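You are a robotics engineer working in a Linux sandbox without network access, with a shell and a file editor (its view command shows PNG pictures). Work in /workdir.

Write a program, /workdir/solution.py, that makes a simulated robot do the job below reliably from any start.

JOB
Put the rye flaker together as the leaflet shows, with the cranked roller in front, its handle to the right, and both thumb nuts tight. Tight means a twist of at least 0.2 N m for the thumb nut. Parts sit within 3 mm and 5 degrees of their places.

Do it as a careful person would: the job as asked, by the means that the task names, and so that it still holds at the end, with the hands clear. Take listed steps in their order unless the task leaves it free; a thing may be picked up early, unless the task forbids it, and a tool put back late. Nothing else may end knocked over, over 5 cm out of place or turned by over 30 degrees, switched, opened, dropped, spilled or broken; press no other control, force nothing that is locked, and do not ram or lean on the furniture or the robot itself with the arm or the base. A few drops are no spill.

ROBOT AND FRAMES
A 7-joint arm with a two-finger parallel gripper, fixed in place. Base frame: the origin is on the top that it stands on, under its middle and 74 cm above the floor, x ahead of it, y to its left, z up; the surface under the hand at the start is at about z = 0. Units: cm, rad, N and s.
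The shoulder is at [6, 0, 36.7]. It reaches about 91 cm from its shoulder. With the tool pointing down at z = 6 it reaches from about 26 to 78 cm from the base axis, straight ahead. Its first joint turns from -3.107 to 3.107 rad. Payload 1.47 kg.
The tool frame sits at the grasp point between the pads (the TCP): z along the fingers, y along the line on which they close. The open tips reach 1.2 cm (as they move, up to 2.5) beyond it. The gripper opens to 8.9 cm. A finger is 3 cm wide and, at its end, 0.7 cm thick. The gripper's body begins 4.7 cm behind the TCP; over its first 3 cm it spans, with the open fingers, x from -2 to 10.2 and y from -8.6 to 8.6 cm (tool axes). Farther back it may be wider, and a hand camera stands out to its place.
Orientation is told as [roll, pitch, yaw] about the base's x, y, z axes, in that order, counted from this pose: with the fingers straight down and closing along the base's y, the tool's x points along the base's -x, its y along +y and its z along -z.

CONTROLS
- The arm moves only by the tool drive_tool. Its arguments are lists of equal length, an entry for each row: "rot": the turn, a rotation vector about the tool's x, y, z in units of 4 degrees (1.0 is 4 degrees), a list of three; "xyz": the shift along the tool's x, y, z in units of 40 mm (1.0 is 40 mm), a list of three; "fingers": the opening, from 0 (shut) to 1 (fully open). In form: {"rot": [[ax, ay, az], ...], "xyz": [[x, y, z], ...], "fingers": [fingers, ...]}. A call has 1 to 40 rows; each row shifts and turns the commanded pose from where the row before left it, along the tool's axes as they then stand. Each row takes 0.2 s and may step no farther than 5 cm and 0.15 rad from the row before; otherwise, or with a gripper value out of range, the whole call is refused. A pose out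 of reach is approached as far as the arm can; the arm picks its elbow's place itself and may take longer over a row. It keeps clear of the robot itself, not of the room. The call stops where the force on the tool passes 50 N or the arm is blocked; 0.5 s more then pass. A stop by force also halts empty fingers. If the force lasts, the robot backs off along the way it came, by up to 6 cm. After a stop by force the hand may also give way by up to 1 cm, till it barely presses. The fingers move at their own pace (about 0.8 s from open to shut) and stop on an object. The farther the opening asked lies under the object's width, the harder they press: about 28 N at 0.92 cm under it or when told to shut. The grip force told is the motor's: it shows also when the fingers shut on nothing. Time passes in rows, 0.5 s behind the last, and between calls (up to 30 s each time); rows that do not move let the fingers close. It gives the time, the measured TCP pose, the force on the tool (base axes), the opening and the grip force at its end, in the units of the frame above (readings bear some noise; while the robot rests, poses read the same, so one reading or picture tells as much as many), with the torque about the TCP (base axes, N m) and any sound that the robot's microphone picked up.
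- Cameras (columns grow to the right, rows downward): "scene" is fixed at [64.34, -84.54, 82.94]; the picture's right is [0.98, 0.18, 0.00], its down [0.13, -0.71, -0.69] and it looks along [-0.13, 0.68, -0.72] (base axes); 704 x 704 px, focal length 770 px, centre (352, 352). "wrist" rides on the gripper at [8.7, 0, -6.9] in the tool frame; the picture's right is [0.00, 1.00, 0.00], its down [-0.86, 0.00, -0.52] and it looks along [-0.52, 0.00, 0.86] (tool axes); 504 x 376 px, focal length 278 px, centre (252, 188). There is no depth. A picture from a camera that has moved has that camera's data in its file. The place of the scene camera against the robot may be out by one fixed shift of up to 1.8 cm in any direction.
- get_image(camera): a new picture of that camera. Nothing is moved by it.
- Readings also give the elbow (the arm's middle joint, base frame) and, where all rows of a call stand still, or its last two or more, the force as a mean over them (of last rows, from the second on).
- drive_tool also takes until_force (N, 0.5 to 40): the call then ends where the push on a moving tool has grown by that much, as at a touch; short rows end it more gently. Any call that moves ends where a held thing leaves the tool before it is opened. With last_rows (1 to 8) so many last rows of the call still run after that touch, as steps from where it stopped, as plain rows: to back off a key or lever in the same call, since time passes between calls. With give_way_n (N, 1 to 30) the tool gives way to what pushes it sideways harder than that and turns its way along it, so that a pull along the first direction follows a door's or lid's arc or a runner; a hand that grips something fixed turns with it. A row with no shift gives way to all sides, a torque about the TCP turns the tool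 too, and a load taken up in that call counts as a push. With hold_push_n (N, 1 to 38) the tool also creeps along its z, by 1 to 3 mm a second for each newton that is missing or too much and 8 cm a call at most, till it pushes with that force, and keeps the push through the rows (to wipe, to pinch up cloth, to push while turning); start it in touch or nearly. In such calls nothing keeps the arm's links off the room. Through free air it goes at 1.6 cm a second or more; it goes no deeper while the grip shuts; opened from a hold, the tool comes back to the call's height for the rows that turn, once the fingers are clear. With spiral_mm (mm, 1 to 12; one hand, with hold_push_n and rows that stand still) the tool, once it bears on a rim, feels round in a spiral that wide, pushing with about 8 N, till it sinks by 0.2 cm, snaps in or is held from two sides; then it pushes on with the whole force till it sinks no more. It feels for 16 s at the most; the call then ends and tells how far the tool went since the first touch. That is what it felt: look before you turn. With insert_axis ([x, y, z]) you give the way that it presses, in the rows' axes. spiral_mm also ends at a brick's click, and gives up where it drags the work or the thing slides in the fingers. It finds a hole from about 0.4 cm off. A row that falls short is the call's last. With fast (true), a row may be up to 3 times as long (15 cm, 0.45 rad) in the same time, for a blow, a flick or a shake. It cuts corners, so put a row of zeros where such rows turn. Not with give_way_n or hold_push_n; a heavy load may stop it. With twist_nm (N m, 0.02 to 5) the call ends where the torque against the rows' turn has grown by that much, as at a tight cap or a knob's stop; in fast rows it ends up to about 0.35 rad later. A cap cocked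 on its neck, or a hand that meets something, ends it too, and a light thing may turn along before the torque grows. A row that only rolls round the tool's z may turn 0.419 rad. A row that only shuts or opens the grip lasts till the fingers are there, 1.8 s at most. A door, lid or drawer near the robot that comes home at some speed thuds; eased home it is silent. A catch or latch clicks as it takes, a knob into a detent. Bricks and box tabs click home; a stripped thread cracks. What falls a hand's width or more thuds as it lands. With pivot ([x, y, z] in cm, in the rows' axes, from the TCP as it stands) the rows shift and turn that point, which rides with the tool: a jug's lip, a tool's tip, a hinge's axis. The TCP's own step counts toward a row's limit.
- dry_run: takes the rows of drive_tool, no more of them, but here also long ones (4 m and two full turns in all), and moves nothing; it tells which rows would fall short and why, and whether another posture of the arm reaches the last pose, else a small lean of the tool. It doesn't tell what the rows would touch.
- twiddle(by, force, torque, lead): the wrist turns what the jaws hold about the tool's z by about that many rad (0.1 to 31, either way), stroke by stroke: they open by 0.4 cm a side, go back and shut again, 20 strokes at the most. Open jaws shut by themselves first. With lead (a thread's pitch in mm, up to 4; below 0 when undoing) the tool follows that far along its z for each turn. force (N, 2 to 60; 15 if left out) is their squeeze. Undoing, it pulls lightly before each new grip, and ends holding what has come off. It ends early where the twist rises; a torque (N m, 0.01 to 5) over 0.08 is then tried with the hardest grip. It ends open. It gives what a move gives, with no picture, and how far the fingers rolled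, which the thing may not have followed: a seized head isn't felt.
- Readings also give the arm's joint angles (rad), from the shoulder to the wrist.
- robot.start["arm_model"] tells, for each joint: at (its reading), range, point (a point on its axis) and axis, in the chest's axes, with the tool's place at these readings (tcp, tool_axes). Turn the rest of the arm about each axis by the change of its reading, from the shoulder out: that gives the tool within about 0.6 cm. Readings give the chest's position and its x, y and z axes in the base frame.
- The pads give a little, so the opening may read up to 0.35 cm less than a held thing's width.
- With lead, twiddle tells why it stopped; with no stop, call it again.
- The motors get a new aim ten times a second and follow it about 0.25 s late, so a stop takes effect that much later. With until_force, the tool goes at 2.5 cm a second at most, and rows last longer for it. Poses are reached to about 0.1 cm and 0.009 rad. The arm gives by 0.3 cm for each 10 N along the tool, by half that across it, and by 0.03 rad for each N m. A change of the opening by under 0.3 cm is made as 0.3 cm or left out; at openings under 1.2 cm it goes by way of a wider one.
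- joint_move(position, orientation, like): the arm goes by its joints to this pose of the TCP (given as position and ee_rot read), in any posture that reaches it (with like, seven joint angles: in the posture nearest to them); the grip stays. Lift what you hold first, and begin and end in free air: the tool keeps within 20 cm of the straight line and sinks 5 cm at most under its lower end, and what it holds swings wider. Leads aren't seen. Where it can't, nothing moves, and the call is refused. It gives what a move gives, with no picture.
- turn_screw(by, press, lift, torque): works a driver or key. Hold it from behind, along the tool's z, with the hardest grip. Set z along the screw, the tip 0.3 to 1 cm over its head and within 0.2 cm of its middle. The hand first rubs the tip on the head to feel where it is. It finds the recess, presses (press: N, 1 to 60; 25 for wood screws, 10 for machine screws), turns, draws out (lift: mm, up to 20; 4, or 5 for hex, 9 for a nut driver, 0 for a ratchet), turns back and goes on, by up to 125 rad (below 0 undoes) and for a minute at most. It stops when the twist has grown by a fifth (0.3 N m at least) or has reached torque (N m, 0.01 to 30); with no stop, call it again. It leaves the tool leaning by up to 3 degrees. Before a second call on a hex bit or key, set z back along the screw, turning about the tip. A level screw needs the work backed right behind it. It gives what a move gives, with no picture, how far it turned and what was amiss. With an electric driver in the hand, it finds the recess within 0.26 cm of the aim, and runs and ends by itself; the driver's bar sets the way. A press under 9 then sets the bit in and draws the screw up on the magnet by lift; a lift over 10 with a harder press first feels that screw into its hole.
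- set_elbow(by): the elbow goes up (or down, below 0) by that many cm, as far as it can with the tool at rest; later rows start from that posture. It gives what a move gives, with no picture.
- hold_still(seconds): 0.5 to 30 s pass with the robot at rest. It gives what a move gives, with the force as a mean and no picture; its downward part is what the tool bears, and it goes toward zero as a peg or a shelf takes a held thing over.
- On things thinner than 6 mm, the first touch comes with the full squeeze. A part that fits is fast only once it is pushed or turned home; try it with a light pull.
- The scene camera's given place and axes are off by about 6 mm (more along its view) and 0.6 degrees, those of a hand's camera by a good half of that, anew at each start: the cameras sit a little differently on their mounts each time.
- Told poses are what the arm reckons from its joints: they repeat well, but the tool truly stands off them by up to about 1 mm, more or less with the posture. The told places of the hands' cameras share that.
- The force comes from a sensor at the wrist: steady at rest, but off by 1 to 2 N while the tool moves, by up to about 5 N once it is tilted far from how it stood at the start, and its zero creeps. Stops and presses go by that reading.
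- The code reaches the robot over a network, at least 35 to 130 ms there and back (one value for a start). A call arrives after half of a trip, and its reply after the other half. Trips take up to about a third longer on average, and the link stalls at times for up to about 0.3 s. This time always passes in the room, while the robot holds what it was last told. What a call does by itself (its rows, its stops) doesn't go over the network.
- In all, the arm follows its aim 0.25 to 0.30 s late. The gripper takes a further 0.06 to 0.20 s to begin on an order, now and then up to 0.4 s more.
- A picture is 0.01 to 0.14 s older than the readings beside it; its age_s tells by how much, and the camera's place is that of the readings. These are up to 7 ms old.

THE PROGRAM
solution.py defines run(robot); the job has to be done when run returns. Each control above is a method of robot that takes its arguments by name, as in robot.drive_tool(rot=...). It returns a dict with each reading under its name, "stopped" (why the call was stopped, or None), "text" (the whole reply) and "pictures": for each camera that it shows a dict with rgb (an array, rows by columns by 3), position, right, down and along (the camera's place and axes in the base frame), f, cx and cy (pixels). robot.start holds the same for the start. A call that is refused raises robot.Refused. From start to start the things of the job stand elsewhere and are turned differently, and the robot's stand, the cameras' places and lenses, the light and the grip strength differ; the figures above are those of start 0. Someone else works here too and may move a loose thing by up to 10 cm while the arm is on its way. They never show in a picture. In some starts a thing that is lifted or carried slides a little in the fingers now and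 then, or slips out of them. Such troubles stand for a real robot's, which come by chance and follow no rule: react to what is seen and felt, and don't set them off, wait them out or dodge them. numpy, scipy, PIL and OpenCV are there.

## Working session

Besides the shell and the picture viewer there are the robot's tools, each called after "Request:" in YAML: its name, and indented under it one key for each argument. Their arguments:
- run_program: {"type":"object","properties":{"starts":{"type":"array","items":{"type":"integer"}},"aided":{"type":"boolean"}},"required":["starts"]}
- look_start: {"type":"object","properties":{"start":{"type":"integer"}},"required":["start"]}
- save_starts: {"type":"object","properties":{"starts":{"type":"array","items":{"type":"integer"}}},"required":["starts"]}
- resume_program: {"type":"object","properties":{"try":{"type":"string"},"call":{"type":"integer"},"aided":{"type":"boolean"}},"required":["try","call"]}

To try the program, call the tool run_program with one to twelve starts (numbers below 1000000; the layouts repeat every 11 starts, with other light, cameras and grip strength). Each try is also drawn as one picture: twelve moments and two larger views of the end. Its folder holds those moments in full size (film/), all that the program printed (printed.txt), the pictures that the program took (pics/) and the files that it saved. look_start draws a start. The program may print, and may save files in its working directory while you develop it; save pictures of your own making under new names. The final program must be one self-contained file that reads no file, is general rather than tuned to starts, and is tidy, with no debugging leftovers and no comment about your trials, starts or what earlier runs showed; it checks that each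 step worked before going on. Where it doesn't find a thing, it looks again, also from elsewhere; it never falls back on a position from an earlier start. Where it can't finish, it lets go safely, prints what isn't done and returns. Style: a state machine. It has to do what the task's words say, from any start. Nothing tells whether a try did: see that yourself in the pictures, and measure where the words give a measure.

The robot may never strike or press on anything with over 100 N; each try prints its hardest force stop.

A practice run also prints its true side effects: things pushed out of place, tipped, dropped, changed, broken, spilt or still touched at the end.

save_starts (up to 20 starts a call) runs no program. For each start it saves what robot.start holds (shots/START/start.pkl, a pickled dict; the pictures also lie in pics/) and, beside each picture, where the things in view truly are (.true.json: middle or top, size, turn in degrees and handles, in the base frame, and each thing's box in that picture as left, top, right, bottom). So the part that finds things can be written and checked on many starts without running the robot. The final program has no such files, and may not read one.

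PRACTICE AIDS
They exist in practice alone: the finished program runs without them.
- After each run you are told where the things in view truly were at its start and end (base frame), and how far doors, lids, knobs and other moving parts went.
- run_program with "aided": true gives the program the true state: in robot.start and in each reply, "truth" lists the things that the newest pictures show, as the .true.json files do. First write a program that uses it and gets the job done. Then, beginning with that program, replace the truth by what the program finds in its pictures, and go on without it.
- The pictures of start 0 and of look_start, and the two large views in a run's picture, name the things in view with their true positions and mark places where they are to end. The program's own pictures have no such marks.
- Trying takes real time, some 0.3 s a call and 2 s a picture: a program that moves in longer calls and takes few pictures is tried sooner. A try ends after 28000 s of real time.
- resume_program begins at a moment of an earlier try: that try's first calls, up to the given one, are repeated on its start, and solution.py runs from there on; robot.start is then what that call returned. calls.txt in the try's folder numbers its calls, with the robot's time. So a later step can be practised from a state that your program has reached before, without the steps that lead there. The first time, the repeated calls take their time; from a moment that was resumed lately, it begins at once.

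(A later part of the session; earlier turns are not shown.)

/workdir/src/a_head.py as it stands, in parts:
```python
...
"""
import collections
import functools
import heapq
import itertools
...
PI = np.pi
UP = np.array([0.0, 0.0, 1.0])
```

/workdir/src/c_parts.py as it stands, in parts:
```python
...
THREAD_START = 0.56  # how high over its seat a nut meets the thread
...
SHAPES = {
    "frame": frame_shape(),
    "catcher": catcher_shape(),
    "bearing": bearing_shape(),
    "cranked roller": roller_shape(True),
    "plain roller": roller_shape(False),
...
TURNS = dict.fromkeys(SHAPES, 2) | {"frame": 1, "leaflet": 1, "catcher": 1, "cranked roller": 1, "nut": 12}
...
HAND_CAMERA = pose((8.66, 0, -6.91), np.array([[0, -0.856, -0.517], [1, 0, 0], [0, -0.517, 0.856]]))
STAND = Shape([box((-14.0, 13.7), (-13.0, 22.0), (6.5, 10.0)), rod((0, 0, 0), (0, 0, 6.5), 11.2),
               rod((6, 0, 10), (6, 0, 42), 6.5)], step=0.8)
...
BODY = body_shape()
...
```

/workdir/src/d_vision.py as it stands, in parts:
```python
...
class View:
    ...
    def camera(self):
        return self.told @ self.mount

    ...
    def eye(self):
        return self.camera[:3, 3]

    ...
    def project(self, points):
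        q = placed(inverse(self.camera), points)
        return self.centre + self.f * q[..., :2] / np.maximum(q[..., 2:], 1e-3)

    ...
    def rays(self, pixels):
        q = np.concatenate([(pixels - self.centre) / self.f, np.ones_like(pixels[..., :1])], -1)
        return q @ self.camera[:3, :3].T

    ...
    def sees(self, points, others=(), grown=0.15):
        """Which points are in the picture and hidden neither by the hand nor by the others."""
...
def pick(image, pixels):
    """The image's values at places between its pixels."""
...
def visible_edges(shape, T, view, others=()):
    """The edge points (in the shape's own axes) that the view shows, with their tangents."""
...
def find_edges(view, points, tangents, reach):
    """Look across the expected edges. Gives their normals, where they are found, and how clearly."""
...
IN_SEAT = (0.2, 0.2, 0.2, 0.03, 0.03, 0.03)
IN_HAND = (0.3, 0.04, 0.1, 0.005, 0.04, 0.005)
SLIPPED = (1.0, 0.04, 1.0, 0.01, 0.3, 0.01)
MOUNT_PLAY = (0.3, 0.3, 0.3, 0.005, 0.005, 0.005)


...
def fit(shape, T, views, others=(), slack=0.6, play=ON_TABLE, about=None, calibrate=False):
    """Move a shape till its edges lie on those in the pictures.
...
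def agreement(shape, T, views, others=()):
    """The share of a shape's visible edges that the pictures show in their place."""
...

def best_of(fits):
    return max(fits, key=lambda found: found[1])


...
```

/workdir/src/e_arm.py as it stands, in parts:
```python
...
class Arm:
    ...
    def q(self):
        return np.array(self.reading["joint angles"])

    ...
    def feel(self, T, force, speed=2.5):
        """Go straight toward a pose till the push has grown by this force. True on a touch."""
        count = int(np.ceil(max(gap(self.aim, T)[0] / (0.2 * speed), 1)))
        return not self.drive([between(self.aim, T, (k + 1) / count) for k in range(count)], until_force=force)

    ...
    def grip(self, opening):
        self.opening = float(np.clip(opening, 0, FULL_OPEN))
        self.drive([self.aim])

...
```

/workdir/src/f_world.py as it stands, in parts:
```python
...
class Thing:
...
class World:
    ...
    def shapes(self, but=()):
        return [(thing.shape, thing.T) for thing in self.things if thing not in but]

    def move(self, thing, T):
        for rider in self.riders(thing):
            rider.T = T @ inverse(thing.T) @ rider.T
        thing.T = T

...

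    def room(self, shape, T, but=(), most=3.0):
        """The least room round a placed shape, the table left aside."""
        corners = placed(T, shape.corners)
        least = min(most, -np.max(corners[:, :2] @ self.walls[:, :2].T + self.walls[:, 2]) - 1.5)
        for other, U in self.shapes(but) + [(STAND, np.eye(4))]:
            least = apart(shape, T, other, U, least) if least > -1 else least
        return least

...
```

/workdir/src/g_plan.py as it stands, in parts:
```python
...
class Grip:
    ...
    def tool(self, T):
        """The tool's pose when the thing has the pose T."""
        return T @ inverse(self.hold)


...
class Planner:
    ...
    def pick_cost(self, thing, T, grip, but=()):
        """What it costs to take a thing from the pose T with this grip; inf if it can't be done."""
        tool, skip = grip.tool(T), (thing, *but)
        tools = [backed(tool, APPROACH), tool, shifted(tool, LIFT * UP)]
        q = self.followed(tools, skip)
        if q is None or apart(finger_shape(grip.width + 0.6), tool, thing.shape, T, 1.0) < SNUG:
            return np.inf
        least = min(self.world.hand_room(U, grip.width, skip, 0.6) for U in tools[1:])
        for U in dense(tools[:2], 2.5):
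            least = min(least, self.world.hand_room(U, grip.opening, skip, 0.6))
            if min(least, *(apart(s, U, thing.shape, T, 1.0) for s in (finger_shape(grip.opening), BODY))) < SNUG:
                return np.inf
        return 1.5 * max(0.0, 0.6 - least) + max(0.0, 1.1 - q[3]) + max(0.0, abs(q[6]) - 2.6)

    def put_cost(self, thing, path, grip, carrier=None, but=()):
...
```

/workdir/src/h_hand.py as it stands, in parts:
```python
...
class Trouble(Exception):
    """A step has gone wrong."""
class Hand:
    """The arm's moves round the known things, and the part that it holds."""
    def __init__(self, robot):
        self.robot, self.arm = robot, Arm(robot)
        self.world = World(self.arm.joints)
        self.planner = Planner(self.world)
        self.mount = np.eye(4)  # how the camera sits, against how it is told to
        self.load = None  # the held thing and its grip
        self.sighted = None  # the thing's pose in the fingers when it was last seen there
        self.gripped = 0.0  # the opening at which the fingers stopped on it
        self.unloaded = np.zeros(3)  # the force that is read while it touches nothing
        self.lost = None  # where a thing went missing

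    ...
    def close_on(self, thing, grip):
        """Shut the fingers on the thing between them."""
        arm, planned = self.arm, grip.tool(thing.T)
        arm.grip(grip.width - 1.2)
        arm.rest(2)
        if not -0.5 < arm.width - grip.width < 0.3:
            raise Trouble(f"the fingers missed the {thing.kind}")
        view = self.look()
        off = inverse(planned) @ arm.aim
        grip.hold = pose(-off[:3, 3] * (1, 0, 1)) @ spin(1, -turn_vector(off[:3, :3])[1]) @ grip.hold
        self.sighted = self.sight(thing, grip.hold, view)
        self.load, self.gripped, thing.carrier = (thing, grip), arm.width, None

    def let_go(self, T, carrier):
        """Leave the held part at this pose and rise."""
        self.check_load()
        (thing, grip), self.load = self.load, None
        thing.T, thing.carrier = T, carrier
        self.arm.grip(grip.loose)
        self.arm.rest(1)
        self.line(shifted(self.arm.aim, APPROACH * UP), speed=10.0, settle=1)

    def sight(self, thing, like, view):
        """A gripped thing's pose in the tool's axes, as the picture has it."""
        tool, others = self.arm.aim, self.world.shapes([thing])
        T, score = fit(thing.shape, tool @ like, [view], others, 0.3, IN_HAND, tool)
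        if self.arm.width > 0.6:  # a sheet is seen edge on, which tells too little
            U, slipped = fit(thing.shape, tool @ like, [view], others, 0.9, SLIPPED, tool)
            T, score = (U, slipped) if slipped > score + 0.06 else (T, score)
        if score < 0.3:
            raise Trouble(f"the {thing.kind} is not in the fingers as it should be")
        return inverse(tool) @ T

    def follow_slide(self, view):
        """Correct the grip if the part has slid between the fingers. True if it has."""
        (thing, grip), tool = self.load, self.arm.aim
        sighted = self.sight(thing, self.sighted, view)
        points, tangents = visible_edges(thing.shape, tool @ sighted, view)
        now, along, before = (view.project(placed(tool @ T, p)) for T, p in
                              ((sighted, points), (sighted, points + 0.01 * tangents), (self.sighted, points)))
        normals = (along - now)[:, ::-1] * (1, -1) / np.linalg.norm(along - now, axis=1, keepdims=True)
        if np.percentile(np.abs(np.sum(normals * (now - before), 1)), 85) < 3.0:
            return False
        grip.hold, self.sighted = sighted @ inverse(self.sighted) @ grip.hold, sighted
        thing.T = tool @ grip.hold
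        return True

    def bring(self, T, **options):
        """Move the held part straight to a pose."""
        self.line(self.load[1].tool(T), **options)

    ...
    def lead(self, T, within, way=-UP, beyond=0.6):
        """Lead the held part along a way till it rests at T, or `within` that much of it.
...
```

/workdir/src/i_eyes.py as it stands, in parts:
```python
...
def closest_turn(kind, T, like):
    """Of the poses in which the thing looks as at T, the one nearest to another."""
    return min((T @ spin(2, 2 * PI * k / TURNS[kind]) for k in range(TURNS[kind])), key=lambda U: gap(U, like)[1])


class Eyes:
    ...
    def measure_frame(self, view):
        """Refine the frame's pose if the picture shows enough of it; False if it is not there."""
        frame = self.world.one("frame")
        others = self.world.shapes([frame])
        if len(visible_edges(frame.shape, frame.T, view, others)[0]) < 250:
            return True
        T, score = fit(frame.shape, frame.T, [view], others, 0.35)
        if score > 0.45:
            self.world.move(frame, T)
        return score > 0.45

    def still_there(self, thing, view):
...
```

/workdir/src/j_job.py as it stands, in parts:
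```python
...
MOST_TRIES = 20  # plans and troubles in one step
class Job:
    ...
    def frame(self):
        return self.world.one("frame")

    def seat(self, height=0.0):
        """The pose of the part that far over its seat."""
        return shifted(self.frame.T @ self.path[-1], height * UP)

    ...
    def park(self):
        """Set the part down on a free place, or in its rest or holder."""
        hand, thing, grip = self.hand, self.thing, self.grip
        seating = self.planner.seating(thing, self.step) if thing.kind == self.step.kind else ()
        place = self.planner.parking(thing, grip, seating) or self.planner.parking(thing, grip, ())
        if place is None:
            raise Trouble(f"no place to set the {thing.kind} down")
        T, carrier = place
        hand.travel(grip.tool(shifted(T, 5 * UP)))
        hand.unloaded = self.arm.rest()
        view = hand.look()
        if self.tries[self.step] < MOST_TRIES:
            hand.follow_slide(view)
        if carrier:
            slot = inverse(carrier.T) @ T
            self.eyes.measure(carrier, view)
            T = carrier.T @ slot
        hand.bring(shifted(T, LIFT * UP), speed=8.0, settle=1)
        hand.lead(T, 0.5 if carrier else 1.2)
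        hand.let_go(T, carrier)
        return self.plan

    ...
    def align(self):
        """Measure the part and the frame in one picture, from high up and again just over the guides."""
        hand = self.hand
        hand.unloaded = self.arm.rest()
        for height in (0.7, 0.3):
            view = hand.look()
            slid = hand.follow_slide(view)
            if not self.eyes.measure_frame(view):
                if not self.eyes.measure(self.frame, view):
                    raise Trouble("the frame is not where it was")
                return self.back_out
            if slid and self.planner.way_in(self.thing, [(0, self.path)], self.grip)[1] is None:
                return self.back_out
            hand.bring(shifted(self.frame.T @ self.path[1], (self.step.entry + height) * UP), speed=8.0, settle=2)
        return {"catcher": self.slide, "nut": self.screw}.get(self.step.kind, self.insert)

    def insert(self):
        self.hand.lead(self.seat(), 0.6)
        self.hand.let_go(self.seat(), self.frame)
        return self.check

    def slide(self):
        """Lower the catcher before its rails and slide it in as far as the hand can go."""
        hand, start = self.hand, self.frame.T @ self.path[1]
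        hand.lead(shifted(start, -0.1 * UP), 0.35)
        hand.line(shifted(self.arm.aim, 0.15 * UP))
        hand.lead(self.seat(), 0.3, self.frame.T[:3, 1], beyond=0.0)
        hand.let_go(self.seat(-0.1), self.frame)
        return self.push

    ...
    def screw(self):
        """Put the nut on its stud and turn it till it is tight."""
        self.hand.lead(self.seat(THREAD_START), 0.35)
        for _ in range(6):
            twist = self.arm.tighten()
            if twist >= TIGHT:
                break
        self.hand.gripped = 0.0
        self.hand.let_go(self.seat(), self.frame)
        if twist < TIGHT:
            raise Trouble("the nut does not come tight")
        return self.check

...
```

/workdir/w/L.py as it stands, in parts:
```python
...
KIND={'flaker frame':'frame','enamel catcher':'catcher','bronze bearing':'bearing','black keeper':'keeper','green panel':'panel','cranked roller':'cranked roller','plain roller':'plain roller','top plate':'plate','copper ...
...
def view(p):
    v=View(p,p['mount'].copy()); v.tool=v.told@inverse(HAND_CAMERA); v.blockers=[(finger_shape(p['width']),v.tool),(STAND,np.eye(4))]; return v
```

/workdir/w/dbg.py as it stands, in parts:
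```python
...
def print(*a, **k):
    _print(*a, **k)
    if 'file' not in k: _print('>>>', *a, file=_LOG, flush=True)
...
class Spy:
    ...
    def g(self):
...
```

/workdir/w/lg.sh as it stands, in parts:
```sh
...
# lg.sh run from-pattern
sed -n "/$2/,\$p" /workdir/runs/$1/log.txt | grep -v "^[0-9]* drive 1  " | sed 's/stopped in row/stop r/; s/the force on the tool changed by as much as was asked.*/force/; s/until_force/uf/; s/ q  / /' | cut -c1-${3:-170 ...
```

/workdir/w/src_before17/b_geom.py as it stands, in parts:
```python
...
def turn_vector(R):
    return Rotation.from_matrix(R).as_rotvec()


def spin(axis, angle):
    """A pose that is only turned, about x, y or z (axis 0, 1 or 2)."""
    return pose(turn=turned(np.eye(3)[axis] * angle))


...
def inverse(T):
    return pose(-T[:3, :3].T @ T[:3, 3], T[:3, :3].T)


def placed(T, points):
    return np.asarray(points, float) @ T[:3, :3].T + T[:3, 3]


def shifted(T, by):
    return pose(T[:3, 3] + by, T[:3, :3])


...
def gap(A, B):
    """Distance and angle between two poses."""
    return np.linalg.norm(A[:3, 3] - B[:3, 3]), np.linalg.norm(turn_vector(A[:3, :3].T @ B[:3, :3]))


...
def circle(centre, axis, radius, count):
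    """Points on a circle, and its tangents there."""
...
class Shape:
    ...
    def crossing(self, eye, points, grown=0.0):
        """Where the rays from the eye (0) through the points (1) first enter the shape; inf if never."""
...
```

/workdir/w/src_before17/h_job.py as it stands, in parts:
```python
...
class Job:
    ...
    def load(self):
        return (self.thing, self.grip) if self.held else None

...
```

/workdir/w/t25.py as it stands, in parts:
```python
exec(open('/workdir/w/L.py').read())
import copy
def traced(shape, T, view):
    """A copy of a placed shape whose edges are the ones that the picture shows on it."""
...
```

View /workdir/w/a.png

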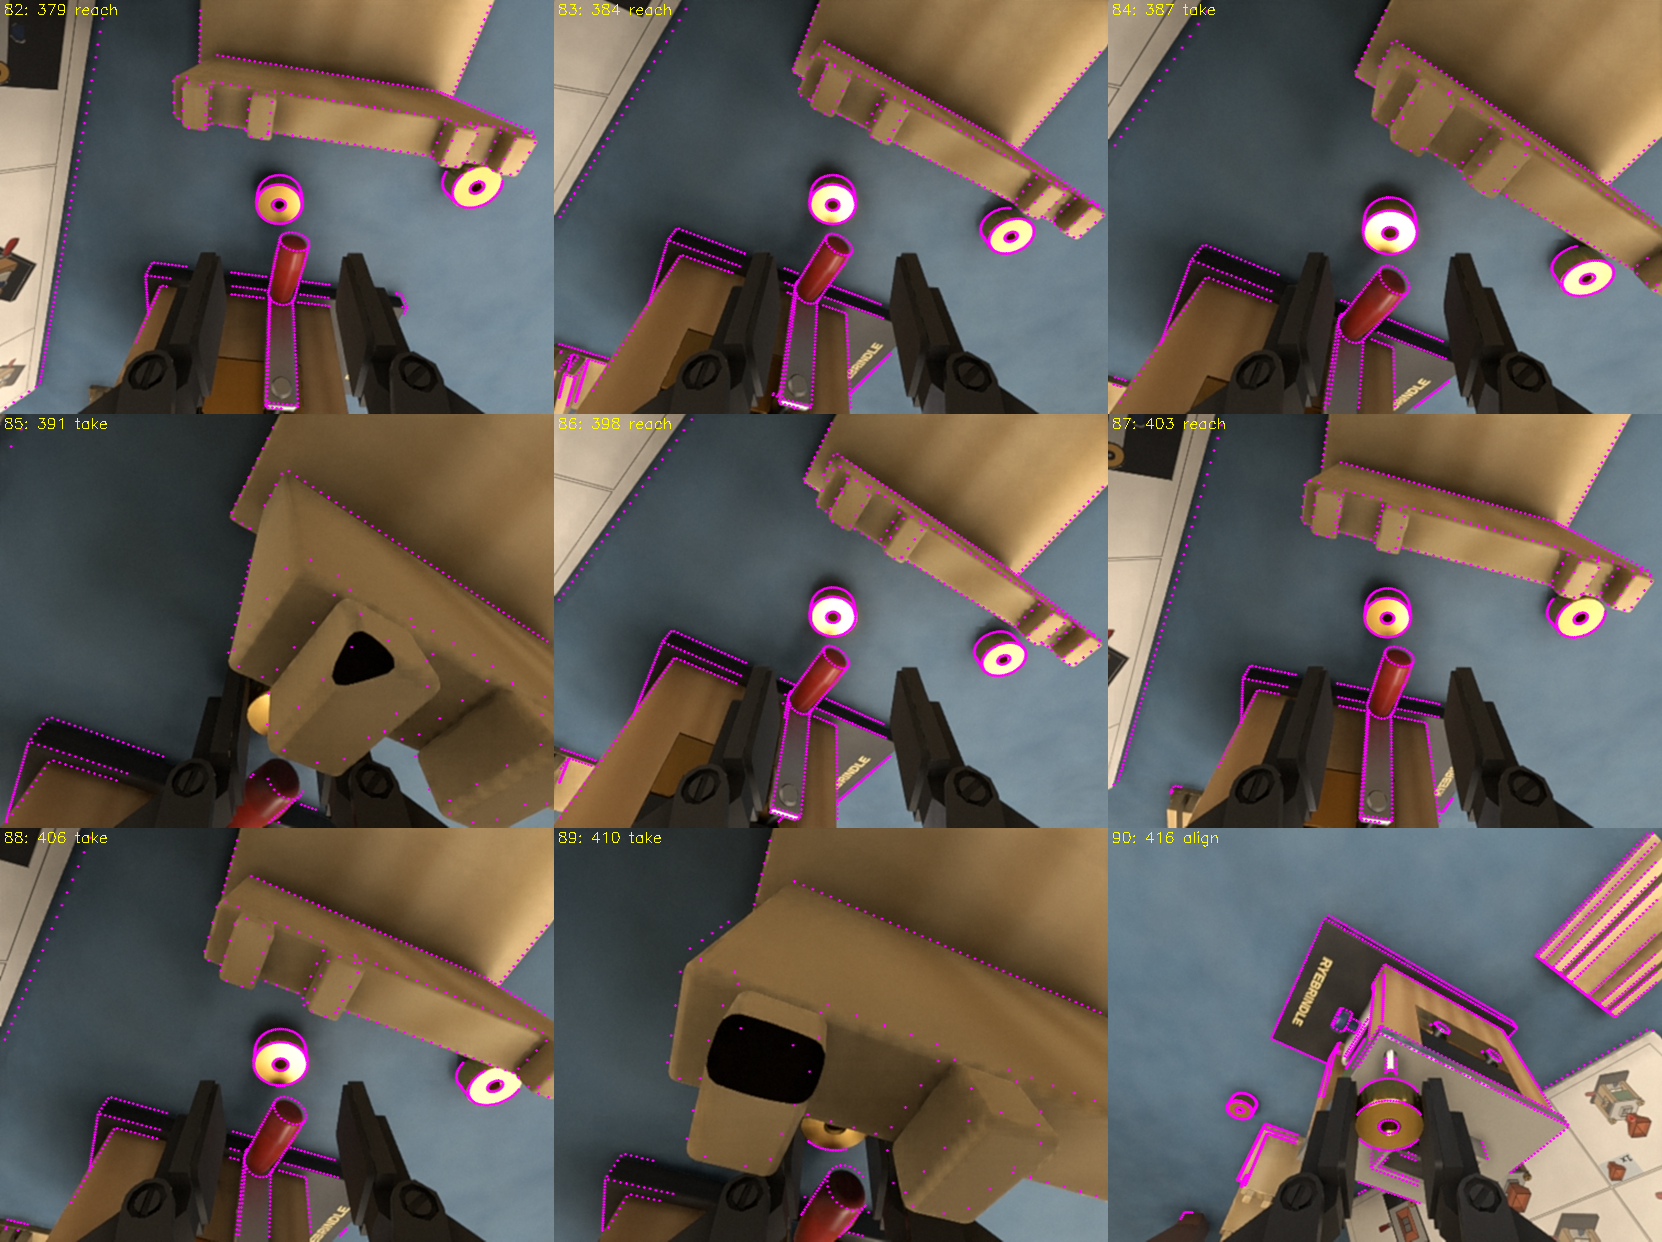

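```bash
cd /workdir && python3 - <<'E'
def sub(f,a,b,n=1):
    s=open(f).read(); assert s.count(a)>=1,(f,a); open(f,'w').write(s.replace(a,b) if n==0 else s.replace(a,b,n))
sub('src/a_head.py',"import collections\n","import collections\nimport copy\n")
sub('src/d_vision.py','''IN_HAND = (0.3, 0.04, 0.1, 0.005, 0.04, 0.005)
SLIPPED = (1.0, 0.04, 1.0, 0.01, 0.3, 0.01)
''','''IN_HAND = (0.3, 0.04, 0.1, 0.005, 0.04, 0.005)
SAGGED = (0.001, 0.001, 0.3, 0.001, 0.001, 0.001)
SLIPPED = (0.3, 0.01, 0.5, 0.002, 0.1, 0.002)
''')
sub('src/d_vision.py','''def best_of(fits):''','''def traced(shape, T, view, others):
    """A copy of a placed shape whose edges are the ones that this picture shows on it."""
    dx, dy = (cv2.Sobel(view.tones, -1, *order) for order in ((1, 0), (0, 1)))
    pixels = np.argwhere(cv2.Canny(np.int16(1000 * dx), np.int16(1000 * dy), 120, 200))[:, ::-1].astype(float)
    dx, dy = pick(dx, pixels), pick(dy, pixels)
    heading = np.arctan2(2 * np.sum(dx * dy, 1), np.sum(dx * dx - dy * dy, 1)) / 2
    tangents = np.c_[-np.sin(heading), np.cos(heading)] @ view.camera[:3, :2].T
    _, pixels, clear = find_edges(view, view.eye + view.rays(pixels), tangents, 1.0)
    far = shape.crossing(placed(inverse(T), view.eye), placed(inverse(T), view.eye + view.rays(pixels)), 0.1)
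    points = view.eye + view.rays(pixels) * np.minimum(far, 99.0)[:, None]
    good = np.isfinite(far) & (clear > 0.5) & view.sees(points, others)
    across, along = (np.flatnonzero(good & ((np.abs(np.sin(heading)) > 0.5) == way)) for way in (True, False))
    keep = np.r_[across, along[::len(along) // (len(across) + 1) + 1]]  # edges across the picture tell of a slide
    found = copy.copy(shape)
    found.solids, found.points, found.tangents = [], placed(inverse(T), points[keep]), tangents[keep] @ T[:3, :3]
    return found


def best_of(fits):''')
s=open('src/h_hand.py').read()
a=s.index("        self.sighted = self.sight(thing"); b=s.index("    def let_go(")
s=s[:a]+'''        T, others = arm.aim @ grip.hold, self.world.shapes([thing])
        shown, whole = (len(visible_edges(thing.shape, T, view, hiding)[0]) for hiding in (others, ()))
        self.looks = thing.shape
        if shown > 0.6 * whole:
            if fit(thing.shape, T, [view], others, 0.3, IN_HAND, arm.aim)[1] < 0.3:
                raise Trouble(f"the {thing.kind} is not in the fingers as it should be")
            self.looks = traced(thing.shape, T, view, others)
        self.load, self.gripped, thing.carrier = (thing, grip), arm.width, None

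'''+s[b:]
a=s.index("    def sight("); b=s.index("    def bring(")
s=s[:a]+'''    def follow_slide(self, view):
        """Correct the grip if the part has slid between the fingers. True if it has."""
        (thing, grip), tool = self.load, self.arm.aim
        held = tool @ grip.hold
        still = agreement(self.looks, held, [view])
        sagged, sag = best_of(fit(self.looks, shifted(held, -far * UP), [view], (), 0.2, SAGGED)
                              for far in (0.1, 0.4, 0.7, 1.0))
        slipped, slip = best_of(fit(self.looks, T, [view], (), slack, SLIPPED, tool)
                                for T in (held, sagged) for slack in (0.3, 1.0))
        thing.T, score = best_of([(held, still + 0.16), (sagged, sag + 0.08), (slipped, slip)])
        if score < 0.35:
            raise Trouble(f"the {thing.kind} is not in the fingers as it should be")
        grip.hold = inverse(tool) @ thing.T
        return thing.T is not held

'''+s[b:]
s=s.replace("""        self.sighted = None  # the thing's pose in the fingers when it was last seen there
""","""        self.looks = None  # its shape, with the edges that showed when it was gripped
""")
open('src/h_hand.py','w').write(s)
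sub('src/i_eyes.py','''    return min((T @ spin(2, 2 * PI * k / TURNS[kind]) for k in range(TURNS[kind])), key=lambda U: gap(U, like)[1])
''','''    count = 360 if kind == "nut" else TURNS[kind]
    return min((T @ spin(2, 2 * PI * k / count) for k in range(count)), key=lambda U: gap(U, like)[1])
''')
sub('src/i_eyes.py','''        if len(visible_edges(frame.shape, frame.T, view, others)[0]) < 250:
            return True
        T, score = fit(frame.shape, frame.T, [view], others, 0.35)
        if score > 0.45:
            self.world.move(frame, T)
        return score > 0.45
''','''        shown = len(visible_edges(frame.shape, frame.T, view, others)[0])
        T, score = fit(frame.shape, frame.T, [view], others, 0.35)
        if shown < 250:
            return shown < 60 or score > 0.3
        if score > 0.45:
            self.world.move(frame, T)
        return score > 0.45
''')
sub('src/f_world.py','''    def room(self, shape''','''    def hides(self, eye, point, but):
        return any(shape.crossing(placed(inverse(T), eye), placed(inverse(T), [point]), 0.3)[0] < 1
                   for shape, T in self.shapes(but) + [(STAND, np.eye(4))])

    def room(self, shape''')
sub('src/g_plan.py','''        return 1.5 * max(0.0, 0.6 - least) + max(0.0, 1.1 - q[3]) + max(0.0, abs(q[6]) - 2.6)
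''','''        cramped = 1.5 * (0.6 - least) + 0.2 * (2.5 - self.world.room(BODY, tool, skip, 2.5))
        hidden = sum(self.world.hides(placed(U, HAND_CAMERA[:3, 3]), placed(T, thing.shape.middle), skip)
                     for U in tools[:2])
        return cramped + 0.7 * hidden + max(0.0, 1.1 - q[3]) + max(0.0, abs(q[6]) - 2.6)
''')
sub('src/j_job.py',"self.hand.lead(self.seat(), 0.6)","self.hand.lead(self.seat(), 0.9)")
sub('src/j_job.py',"hand.lead(shifted(start, -0.1 * UP), 0.35)","hand.lead(shifted(start, -0.1 * UP), 0.6)")
sub('src/j_job.py',"""        if self.tries[self.step] < MOST_TRIES:
            hand.follow_slide(view)
""","""        with contextlib.suppress(Trouble):  # a part that hangs askew is set down all the same
            hand.follow_slide(view)
""")
sub('src/a_head.py',"import copy\n","import contextlib\nimport copy\n")
E
cat > w/t26.py <<'E'
exec(open('/workdir/w/L.py').read())
class A: pass
for run in sys.argv[1:]:
    sh=load(run+'/'); ref=None
    for i,p in enumerate(sh):
        if p['state']=='take': ref=i
        if p['held'] and ref is not None:
            kind,hold=p['held']
            if i==ref+1:
                v0=view(sh[ref]); H=hold.copy(); T=v0.tool@H
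                others=[(SHAPES[k],U) for j,(k,U) in enumerate(sh[ref]['things']) if j!=p['held_index']]
                shown,whole=(len(visible_edges(SHAPES[kind],T,v0,o)[0]) for o in (others,()))
                h=A(); h.arm=A(); g=A(); g.hold=H.copy(); t=Thing(kind,T); h.load=(t,g)
                h.looks=traced(SHAPES[kind],T,v0,others) if shown>0.6*whole else SHAPES[kind]
                print('\n',run[4:],ref,kind[:7],len(h.looks.points),'' if shown>0.6*whole else 'HID',end=': ')
            v=view(p); h.arm.aim=v.tool
            still=agreement(h.looks,v.tool@g.hold,[v])
            try: r=Hand.follow_slide(h,v)
            except Trouble as e: r='TROUBLE'
            d=g.hold@inverse(H); e=''
            c=[x for x in p['truth'] or [] if KIND.get(x['name'])==kind]
            if c:
                mid=placed(t.T,t.shape.middle); x=min(c,key=lambda x:np.linalg.norm(mid-x['centre'])); e='e%s'%(v.tool[:3,:3].T@(mid-x['centre']))[[0,2]]
            print('%.2f'%still,('*%s %.2f (%.2f %.2f %.1f)'%(r,agreement(h.looks,t.T,[v]),d[0,3],d[2,3],np.degrees(turn_vector(d[:3,:3])[1]))) if r else '',e,'|',end=' ')
E
python3 w/t26.py 017_start6 017_start8 017_start10
```

```text
 start6 19 catcher 1425 : 0.81  e[-0.06 -0.08] | 
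 start6 23 catcher 1136 : 0.60  e[-0.16 -0.01] | 0.59  e[-0.1  -0.04] | 0.62  e[-0.19  0.03] | 0.41 *True 0.62 (0.12 -0.14 -2.9) e[-0.15 -0.11] | 
 start6 30 catcher 2178 : 0.77  e[0.15 0.04] | 0.76  e[0.06 0.03] | 
 start6 36 bearing 907 : 0.71  e[-0.07  0.02] | 0.73  e[-0.07  0.04] | 
 start6 42 bearing 1123 : 0.58  e[-0.05 -0.07] | 0.59  e[-0.07 -0.03] | 
 start6 48 cranked 1890 : 0.76  e[-0.05 -0.03] | 0.77  e[-0.04 -0.01] | 
 start6 54 plain r 2087 : 0.78  e[-0.07  0.04] | 0.81  e[-0.08  0.  ] | 
 start6 60 keeper 787 : 0.58  e[-0.14  0.13] | 0.62  e[-0.1   0.13] | 
 start6 66 keeper 1017 : 0.46  e[ 0.01 -0.02] | 0.50  e[ 0.02 -0.  ] | 
 start6 72 panel 85 : 0.64  e[ 0.   -0.58] | 0.64  e[-0.01 -0.62] | 
 start6 78 panel 79 : 0.60  e[-0.16 -0.29] | 0.63  e[-0.11 -0.28] | 0.58  e[ 0.05 -0.55] | 0.61 *True 0.70 (-0.00 0.33 0.0) e[ 0.   -0.34] | 
 start6 86 plate 2224 : 0.79  e[-0.06 -0.02] | 0.80  e[-0.04 -0.02] | 
 start6 92 nut 571 : 0.33 *True 0.64 (0.00 0.22 -0.0) e[0.05 0.02] | 0.63  e[0.03 0.05] | 
 start6 99 nut 446 : 0.82  e[ 0.05 -0.01] | 0.84  e[-0.02  0.02] | 
 start6 105 hopper 4553 : 0.51  e[-0.09 -0.03] | 0.55  e[-0.06  0.04] | 
 start8 19 catcher 1118 : 0.69  e[-0.1   0.03] | 
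 start8 23 catcher 1192 : 0.65  e[-0.01  0.07] | 0.66  e[-0.09  0.02] | 0.69  e[-0.08  0.03] | 
 start8 30 bearing 652 : 0.78  e[0.02 0.03] | 0.80  e[-0.01  0.05] | 
 start8 36 bearing 716 : 0.31 *True 0.77 (0.00 0.42 -0.0) e[-0.12  0.07] | 0.81  e[-0.06 -0.02] | 
 start8 42 cranked 1707 : 0.86  e[0.   0.01] | 0.88  e[0.03 0.01] | 
 start8 48 plain r 2155 : 0.72  e[-0.    0.01] | 0.73  e[ 0.01 -0.05] | 
 start8 54 keeper 356 : 0.90  e[0.02 0.05] | 0.88  e[-0.    0.04] | 
 start8 60 keeper 372 : 0.66  e[-0.08  0.04] | 0.74  e[-0.07  0.05] | 
 start8 66 panel 75 : 0.66  e[0.08 0.  ] | 0.67  e[ 0.08 -0.04] | 
 start8 72 panel 68 : 0.64  e[ 0.06 -0.48] | 0.66  e[ 0.06 -0.46] | 
 start8 78 plate 1873 : 0.19 *True 0.84 (0.11 0.55 -0.2) e[ 0.03 -0.03] | 0.84  e[ 0.01 -0.  ] | 
 start8 89 nut 258 HID: 0.78  e[-0.09 -0.04] | 0.77  e[-0.02 -0.02] | 
 start8 95 nut 426 : 0.82  e[-0.01  0.02] | 0.83  e[0.01 0.03] | 
 start8 101 hopper 2050 : 0.77  e[-0.05  0.04] | 0.79  e[-0.02  0.01] | 
 start10 17 catcher 2368 : 0.66  e[-0.03 -0.02] | 
 start10 21 catcher 1380 : 0.62  e[-0.27  0.09] | 0.62  e[-0.17  0.  ] | 
 start10 27 bearing 953 : 0.78  e[0.08 0.07] | 0.77  e[0.04 0.06] | 
 start10 33 bearing 970 : 0.75  e[0.06 0.12] | 0.75  e[-0.02  0.13] | 
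 start10 39 cranked 2988 : 0.76  e[-0.12  0.09] | 0.74  e[-0.15  0.08] | 
 start10 45 plain r 2389 : 0.69  e[-0.03 -0.  ] | 0.70  e[0.04 0.03] | 
 start10 51 keeper 422 : 0.90  e[0.09 0.07] | 0.91  e[ 0.11 -0.03] | 
 start10 57 keeper 415 : 0.81  e[0.18 0.08] | 0.82  e[0.16 0.08] | 
 start10 63 panel 88 : 0.63  e[0.11 0.  ] | 0.59  e[0.12 0.03] | 
 start10 69 panel 88 : 0.61  e[0.08 0.01] | 0.64  e[0.12 0.08] | 
 start10 75 plate 2483 : 0.82  e[-0.08  0.09] | 0.83  e[-0.12  0.09] | 
 start10 81 nut 258 HID: 0.64 *True 0.91 (-0.29 0.34 -2.1) e[-0.34  0.39] | 0.90  e[-0.33  0.33] | 
 start10 87 nut 494 : 0.80  e[0.07 0.03] | 0.80  e[0.05 0.  ] | 
 start10 93 hopper 3764 : 0.56  e[-0.08  0.01] | 0.57  e[-0.12  0.02] | 
```

```bash
cd /workdir && cat > w/t27.py <<'E'
exec(open('/workdir/w/L.py').read())
ims=[]
for run,ref in (('017_start6',72),('017_start6',78),('017_start8',72),('017_start8',66)):
    sh=load(run+'/'); p=sh[ref+1]; kind,H=p['held']; v0=view(sh[ref]); T=v0.tool@H
    others=[(SHAPES[k],U) for j,(k,U) in enumerate(sh[ref]['things']) if j!=p['held_index']]
    tr=traced(SHAPES[kind],T,v0,others)
    for i in (ref,ref+1):
        v=view(sh[i]); k=3
        im=cv2.resize(np.ascontiguousarray((np.sqrt(v.rgb[:,:,::-1]/255)*255).astype(np.uint8)[90:376,217:287]),None,fx=k,fy=k,interpolation=cv2.INTER_CUBIC)
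        for a in (v.project(placed(v.tool@H,tr.points))-(217,90)+.5)*k-.5: cv2.circle(im,(int(a[0]),int(a[1])),1,(255,0,255),-1)
        ims.append(im)
cv2.imwrite('w/a.png',np.hstack(ims))
E
python3 w/t27.py
```

```text
(no output)
```

View /workdir/w/a.png

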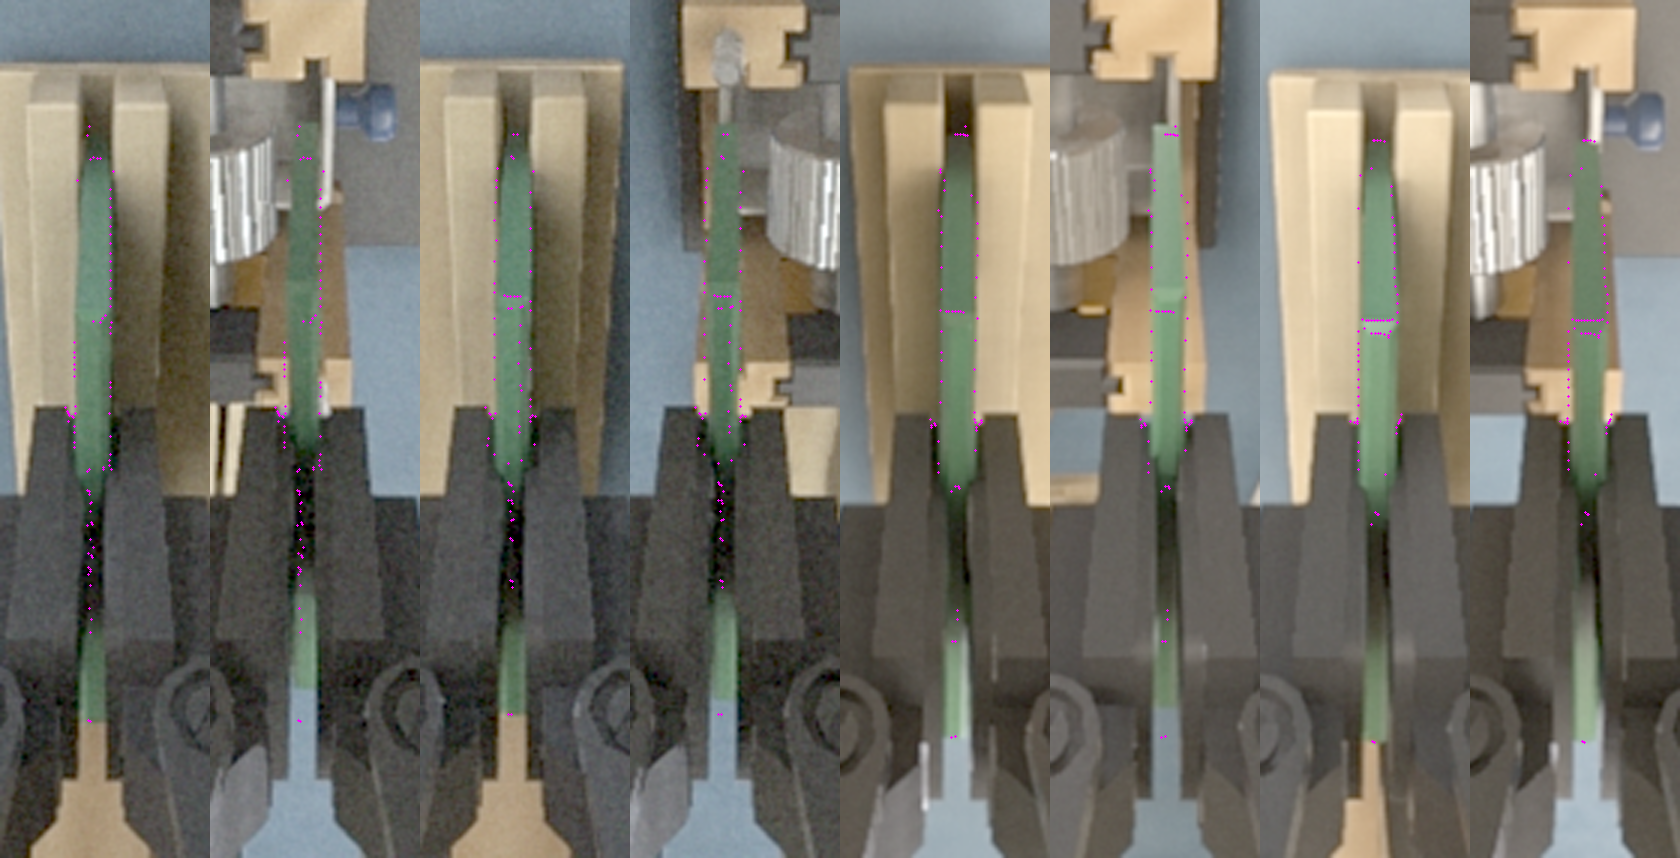

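```bash
cd /workdir && cat > w/ed.py <<'E'
def sub(f,a,b):
    f='/workdir/src/'+f if '/' not in f else f
    s=open(f).read(); assert s.count(a)==1,(f,a,s.count(a)); open(f,'w').write(s.replace(a,b))
def cut(f,a,b,new):
    f='/workdir/src/'+f if '/' not in f else f
    s=open(f).read(); i=s.index(a); j=s.index(b,i) if b else len(s); open(f,'w').write(s[:i]+new+s[j:])
E
python3 - <<'E'
exec(open('/workdir/w/ed.py').read())
cut('h_hand.py',"    def follow_slide(","    def bring(",'''    def follow_slide(self, view):
        """Correct the grip if the part has slid between the fingers. True if it has."""
        (thing, grip), tool = self.load, self.arm.aim
        held = tool @ grip.hold
        sagged, sag = best_of(fit(self.looks, shifted(held, -far * UP), [view], (), 0.2, SAGGED)
                              for far in (0.1, 0.4, 0.7, 1.0))
        fits = [(held, agreement(self.looks, held, [view]) + 0.16), (sagged, sag + 0.08)]
        if self.looks is not thing.shape and len(self.looks.points) > 200:
            fits += [fit(self.looks, T, [view], (), far, SLIPPED, tool) for T in (held, sagged) for far in (0.3, 1.0)]
        thing.T, score = best_of(fits)
        if score < 0.4:
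            raise Trouble(f"the {thing.kind} is not in the fingers as it should be")
        grip.hold = inverse(tool) @ thing.T
        return thing.T is not held

''')
sub('j_job.py',"for height in (0.7, 0.3):","for height in (1.1, 0.7):")
sub('j_job.py',"self.hand.lead(self.seat(), 0.9)","self.hand.lead(self.seat(), min(1.3, self.step.entry - 0.5))")
sub('j_job.py',"self.hand.lead(self.seat(THREAD_START), 0.35)","self.hand.lead(self.seat(THREAD_START), 0.55)")
E
python3 w/t26.py 017_start10 | grep nut; F='s/stopped in row/stop r/; s/the force on the tool changed by as much as was asked.*/force/; s/until_force/uf/; s/ q  / /'; sed -n '/== align nut/,/== plan/p' runs/017_start10/log.txt | sed "$F" | cut -c1-230 | head -50; grep -h "in_seat" runs/017_start*/log.txt | awk '{print $2,$3,$4,$5,$6,$7,$8,$9,$10,$11}' | sort | cut -c1-70 | paste - - | head -40
```

```text
 start10 81 nut 258 HID: 0.64  e[0.02 0.05] | 0.65  e[ 0.03 -0.01] | 
 start10 87 nut 494 : 0.80  e[0.07 0.03] | 0.80  e[0.05 0.  ] | 
== align nut nut
362 drive 3  t 538.6 [44.18 11.17 18.05] F [ 0.7 -0.9 -1.1] w 2.56 28.2  
363 picture 82
    fit nut score 0.74 d [-0.13  0.01  0.08] r [-0.03 -0.28 -0.  ]
    fit nut score 0.92 d [-0.47 -0.01  0.36] r [-0.02 -2.42  0.01]
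    hold  ERR [ 0.03 -0.1  -0.05] -2.7 tilt 0.0/0
    fit frame score 0.84 d [ 0.09 -0.01 -0.  ] r [ 0.  -0.   0.3]
    frame True [46.49  4.75 -0.04] -118.21 ERR [ 0.04 -0.09 -0.04] -0.2 tilt 0.1/0
364 drive 3  t 540.1 [44.2  11.18 17.31] F [ 0.9 -0.9 -1.2] w 2.56 27.9  
365 picture 83
    fit nut score 0.76 d [-0.14  0.01  0.09] r [-0.02 -0.33 -0.  ]
    fit nut score 0.91 d [-0.45 -0.01  0.34] r [ 0.02 -2.27  0.01]
    hold  ERR [-0.01 -0.05  0.01] -3.2 tilt 0.0/0
    fit frame score 0.85 d [-0.02  0.01 -0.  ] r [-0.   -0.    0.01]
    frame True [46.51  4.76 -0.05] -118.2 ERR [ 0.02 -0.07 -0.04] -0.2 tilt 0.1/0
366 drive 3  t 541.6 [44.23 11.18 16.85] F [ 0.9 -1.  -1.2] w 2.56 27.6  
== screw nut nut
367 drive 5 {'uf': 4.0} t 543.1 [44.22 11.25 15.8 ] F [ 0.8 -0.8 -0.2] w 2.56 28.3 stop r 5: force
368 twidd 0 {'by': 22.0, 'force': 20.0, 'torque': 0.32, 'lead': 0.8} t 605.8 [44.19 11.2  15.47] F [ 0.7 -1.2 -0.9] w 3.89 0.1  {'fingers rolled': 19.722, 'strokes': 7}
   TEXT fingers rolled: 19.722 | strokes: 7 [0.16, 0.07, -0.01]
369 twidd 0 {'by': 22.0, 'force': 20.0, 'torque': 0.32, 'lead': 0.8} t 665.6 [44.22 11.23 15.25] F [ 0.6 -0.8 -0.7] w 3.89 0.1  {'fingers rolled': 15.708, 'strokes': 6}
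   TEXT fingers rolled: 15.708 | strokes: 6 [0.11, 0.05, -0.01]
370 twidd 0 {'by': 22.0, 'force': 20.0, 'torque': 0.32, 'lead': 0.8} t 711.4 [44.08 11.24 15.11] F [ 0.7 -0.7 -0.7] w 3.89 0.0 it turns too hard, or the strokes slip, at about 0.29 N m {'fingers rolled': 3.822, 'strokes': 5}
   TEXT fingers rolled: 3.822 | strokes: 5 | stopped: it turns too hard, or the strokes slip, at about 0.29 N m [0.08, 0.06, -0.02]
371 drive 1  t 712.7 [44.08 11.24 15.11] F [ 0.7 -0.6 -0.7] w 3.49 0.1  
372 drive 1  t 713.5 [44.08 11.24 15.11] F [ 0.6 -0.6 -0.7] w 3.49 0.0  
373 drive 7  t 715.4 [44.1  11.23 22.15] F [ 0.6 -0.6 -1.2] w 3.49 0.0  
== check nut nut
374 picture 84
    frame True [46.51  4.76 -0.05] -118.2 ERR [ 0.11 -0.03 -0.04] -0.2 tilt 0.1/0
    fit nut score 0.84 d [ 0.   -0.07 -0.14] r [ 0.25 -0.36 -0.  ]
    fit nut score 0.66 d [-0.06  0.07 -0.31] r [-0.21 -0.11  0.  ]
    fit nut score 0.37 d [-0.02 -0.05 -0.  ] r [0.18 0.33 0.  ]
    fit nut score 0.34 d [-0.14  0.19 -0.19] r [-0.46 -0.11 -0.  ]
    fit nut score 0.14 d [ 0.08  0.07 -0.  ] r [-0.1   0.09  0.  ]
    in_seat nut True ERR [ 0.09 -0.01 -0.04] 9.8 tilt 0.1/0
== plan nut nut
== align nut nut
392 drive 3  t 736.6 [48.87 -1.69 18.03] F [ 0.6 -0.5 -1. ] w 2.56 28.3  
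393 picture 88
    fit nut score 0.91 d [ 0.04 -0.   -0.03] r [0.01 2.01 0.  ]
    fit nut score 0.90 d [ 0.12 -0.   -0.1 ] r [ 0.05  2.94 -0.  ]
    hold  ERR [ 0.04  0.06 -0.03] -14.3 tilt 0.0/0
    fit frame score 0.87 d [-0.12 -0.02  0.  ] r [ 0.   -0.   -0.01]
    frame True [46.55  4.87 -0.05] -118.21 ERR [-0.01 -0.04 -0.04] -0.2 tilt 0.1/0
394 drive 3  t 738.1 [48.96 -1.57 17.18] F [ 0.6 -0.4 -1.4] w 2.56 28.5  
395 picture 89
    fit nut score 0.90 d [ 0.03  0.   -0.02] r [ 0.    2.11 -0.  ]
    fit nut score 0.91 d [ 0.11  0.   -0.08] r [-0.    2.97 -0.01]
    hold  ERR [ 0.02  0.04 -0.  ] -14.3 tilt 0.0/0
bearing True ERR [ 0.06 -0.05 0.05] -0.6 tilt 0.0/0	bearing True ERR [ 0.07 -0.07 -0.05] -0.4 tilt 0.1/0
bearing True ERR [-0. -0.06 -0.06] -0.4 tilt 0.1/0 	bearing True ERR [-0.04 0.03 0.01] 0.2 tilt 0.0/0 
bearing True ERR [-0.04 0.03 0.06] -0.6 tilt 0.1/0 	bearing True ERR [0.04 0.01 0.03] 0.3 tilt 0.0/0 
catcher True ERR [ 0.02 0.02 -0.05] 0.4 tilt 0.0/0	catcher True ERR [ 0.1 0.07 -0.16] -0.4 tilt 0.1/0
catcher True ERR [-0.07 0.12 -0.08] 0.2 tilt 0.1/0 	cranked roller True ERR [ 0.07 -0.1 0.09] -0.7 tilt
cranked roller True ERR [-0.01 0.04 0.08] 0.4 tilt 0.0/0	cranked roller True ERR [-0.05 -0.13 0.01] -0.4 tilt 0.1/0
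cranked roller True ERR [-0.13 -0.11 -0.02] -0.3 tilt 0.1/0	cranked roller True ERR [0.01 0.02 0.05] 0.3 tilt 0.1/0
cranked roller True ERR [0.05 0.02 0.05] 0.2 tilt 0.1/0	hopper True ERR [ 0.1 -0.05 0.05] 0.4 tilt 0.0/0
hopper True ERR [ 0.1 -0.05 0.05] 0.4 tilt 0.0/0	hopper True ERR [-0.11 0.02 -0.05] -0.3 tilt 0.1/0 
hopper True ERR [-0.11 0.02 -0.05] -0.3 tilt 0.1/0 	hopper True ERR [0. 0.08 0.02] 0.3 tilt 0.1/0 
hopper True ERR [0. 0.08 0.02] 0.3 tilt 0.1/0 	keeper True ERR [ 0. -0.05 -0.09] 0.6 tilt 0.1/0
keeper True ERR [ 0.02 0.01 -0.01] 0.2 tilt 0.0/0	keeper True ERR [ 0.06 -0.07 0.01] 0.4 tilt 0.0/0
keeper True ERR [ 0.08 -0.06 -0.07] -0.4 tilt 0.1/0	keeper True ERR [-0.03 -0. 0.01] -0.6 tilt 0.0/0 
keeper True ERR [-0.04 0.04 -0.02] 0.2 tilt 0.1/0 	nut True ERR [ 0.06 -0. 0.01] -8.3 tilt 0.1/0
nut True ERR [ 0.06 -0.05 0.05] -1.3 tilt 0.0/0	nut True ERR [ 0.09 -0.01 -0.04] 9.8 tilt 0.1/0
nut True ERR [-0.01 -0.06 0.06] 2.4 tilt 0.0/0 	nut True ERR [-0.01 -0.06 0.06] 2.4 tilt 0.0/0 
nut True ERR [-0.02 -0.01 0.02] -8.7 tilt 0.1/0 	nut True ERR [-0.06 -0.02 -0.04] 9.7 tilt 0.1/0 
nut True ERR [-0.06 -0.11 -0.05] -6.3 tilt 0.1/0 	nut True ERR [-0.06 -0.11 -0.05] -6.3 tilt 0.1/0 
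nut True ERR [-0.1 -0.02 0.03] -13.7 tilt 0.1/0 	nut True ERR [-0.1 -0.02 0.03] -13.7 tilt 0.1/0 
nut True ERR [0.03 0.01 0.05] -1.6 tilt 0.0/0 	panel True ERR [ 0.01 -0.07 -0.04] 0.5 tilt 0.1/0
panel True ERR [ 0.05 -0.05 0.03] 0.1 tilt 0.1/0	panel True ERR [ 0.06 -0.04 -0.03] -0.4 tilt 0.1/0
panel True ERR [-0.01 -0.05 0.06] 0.3 tilt 0.0/0 	panel True ERR [-0.06 0.01 0.06] -0.4 tilt 0.0/0 
panel True ERR [0.08 0.02 0.03] 0.2 tilt 0.1/0 	plain roller True ERR [-0.03 -0.05 0.06] -0.6 tilt 0.0/11
plain roller True ERR [-0.04 0.04 -0.03] -0.3 tilt 0.1/11	plain roller True ERR [0.01 0.02 0.03] 0.3 tilt 0.0/11
plate True ERR [ 0.07 -0.14 -0.04] -0.5 tilt 0.1/0	plate True ERR [ 0.08 -0.07 0.06] -0.4 tilt 0.0/0
plate True ERR [ 0.11 -0.05 0.05] -0.6 tilt 0.0/0	plate True ERR [-0. 0.08 0.02] 0.3 tilt 0.1/0 
plate True ERR [-0.11 0.02 -0.05] -0.3 tilt 0.1/0 	plate True ERR [0.01 0.07 0.02] 0.1 tilt 0.1/0 
```

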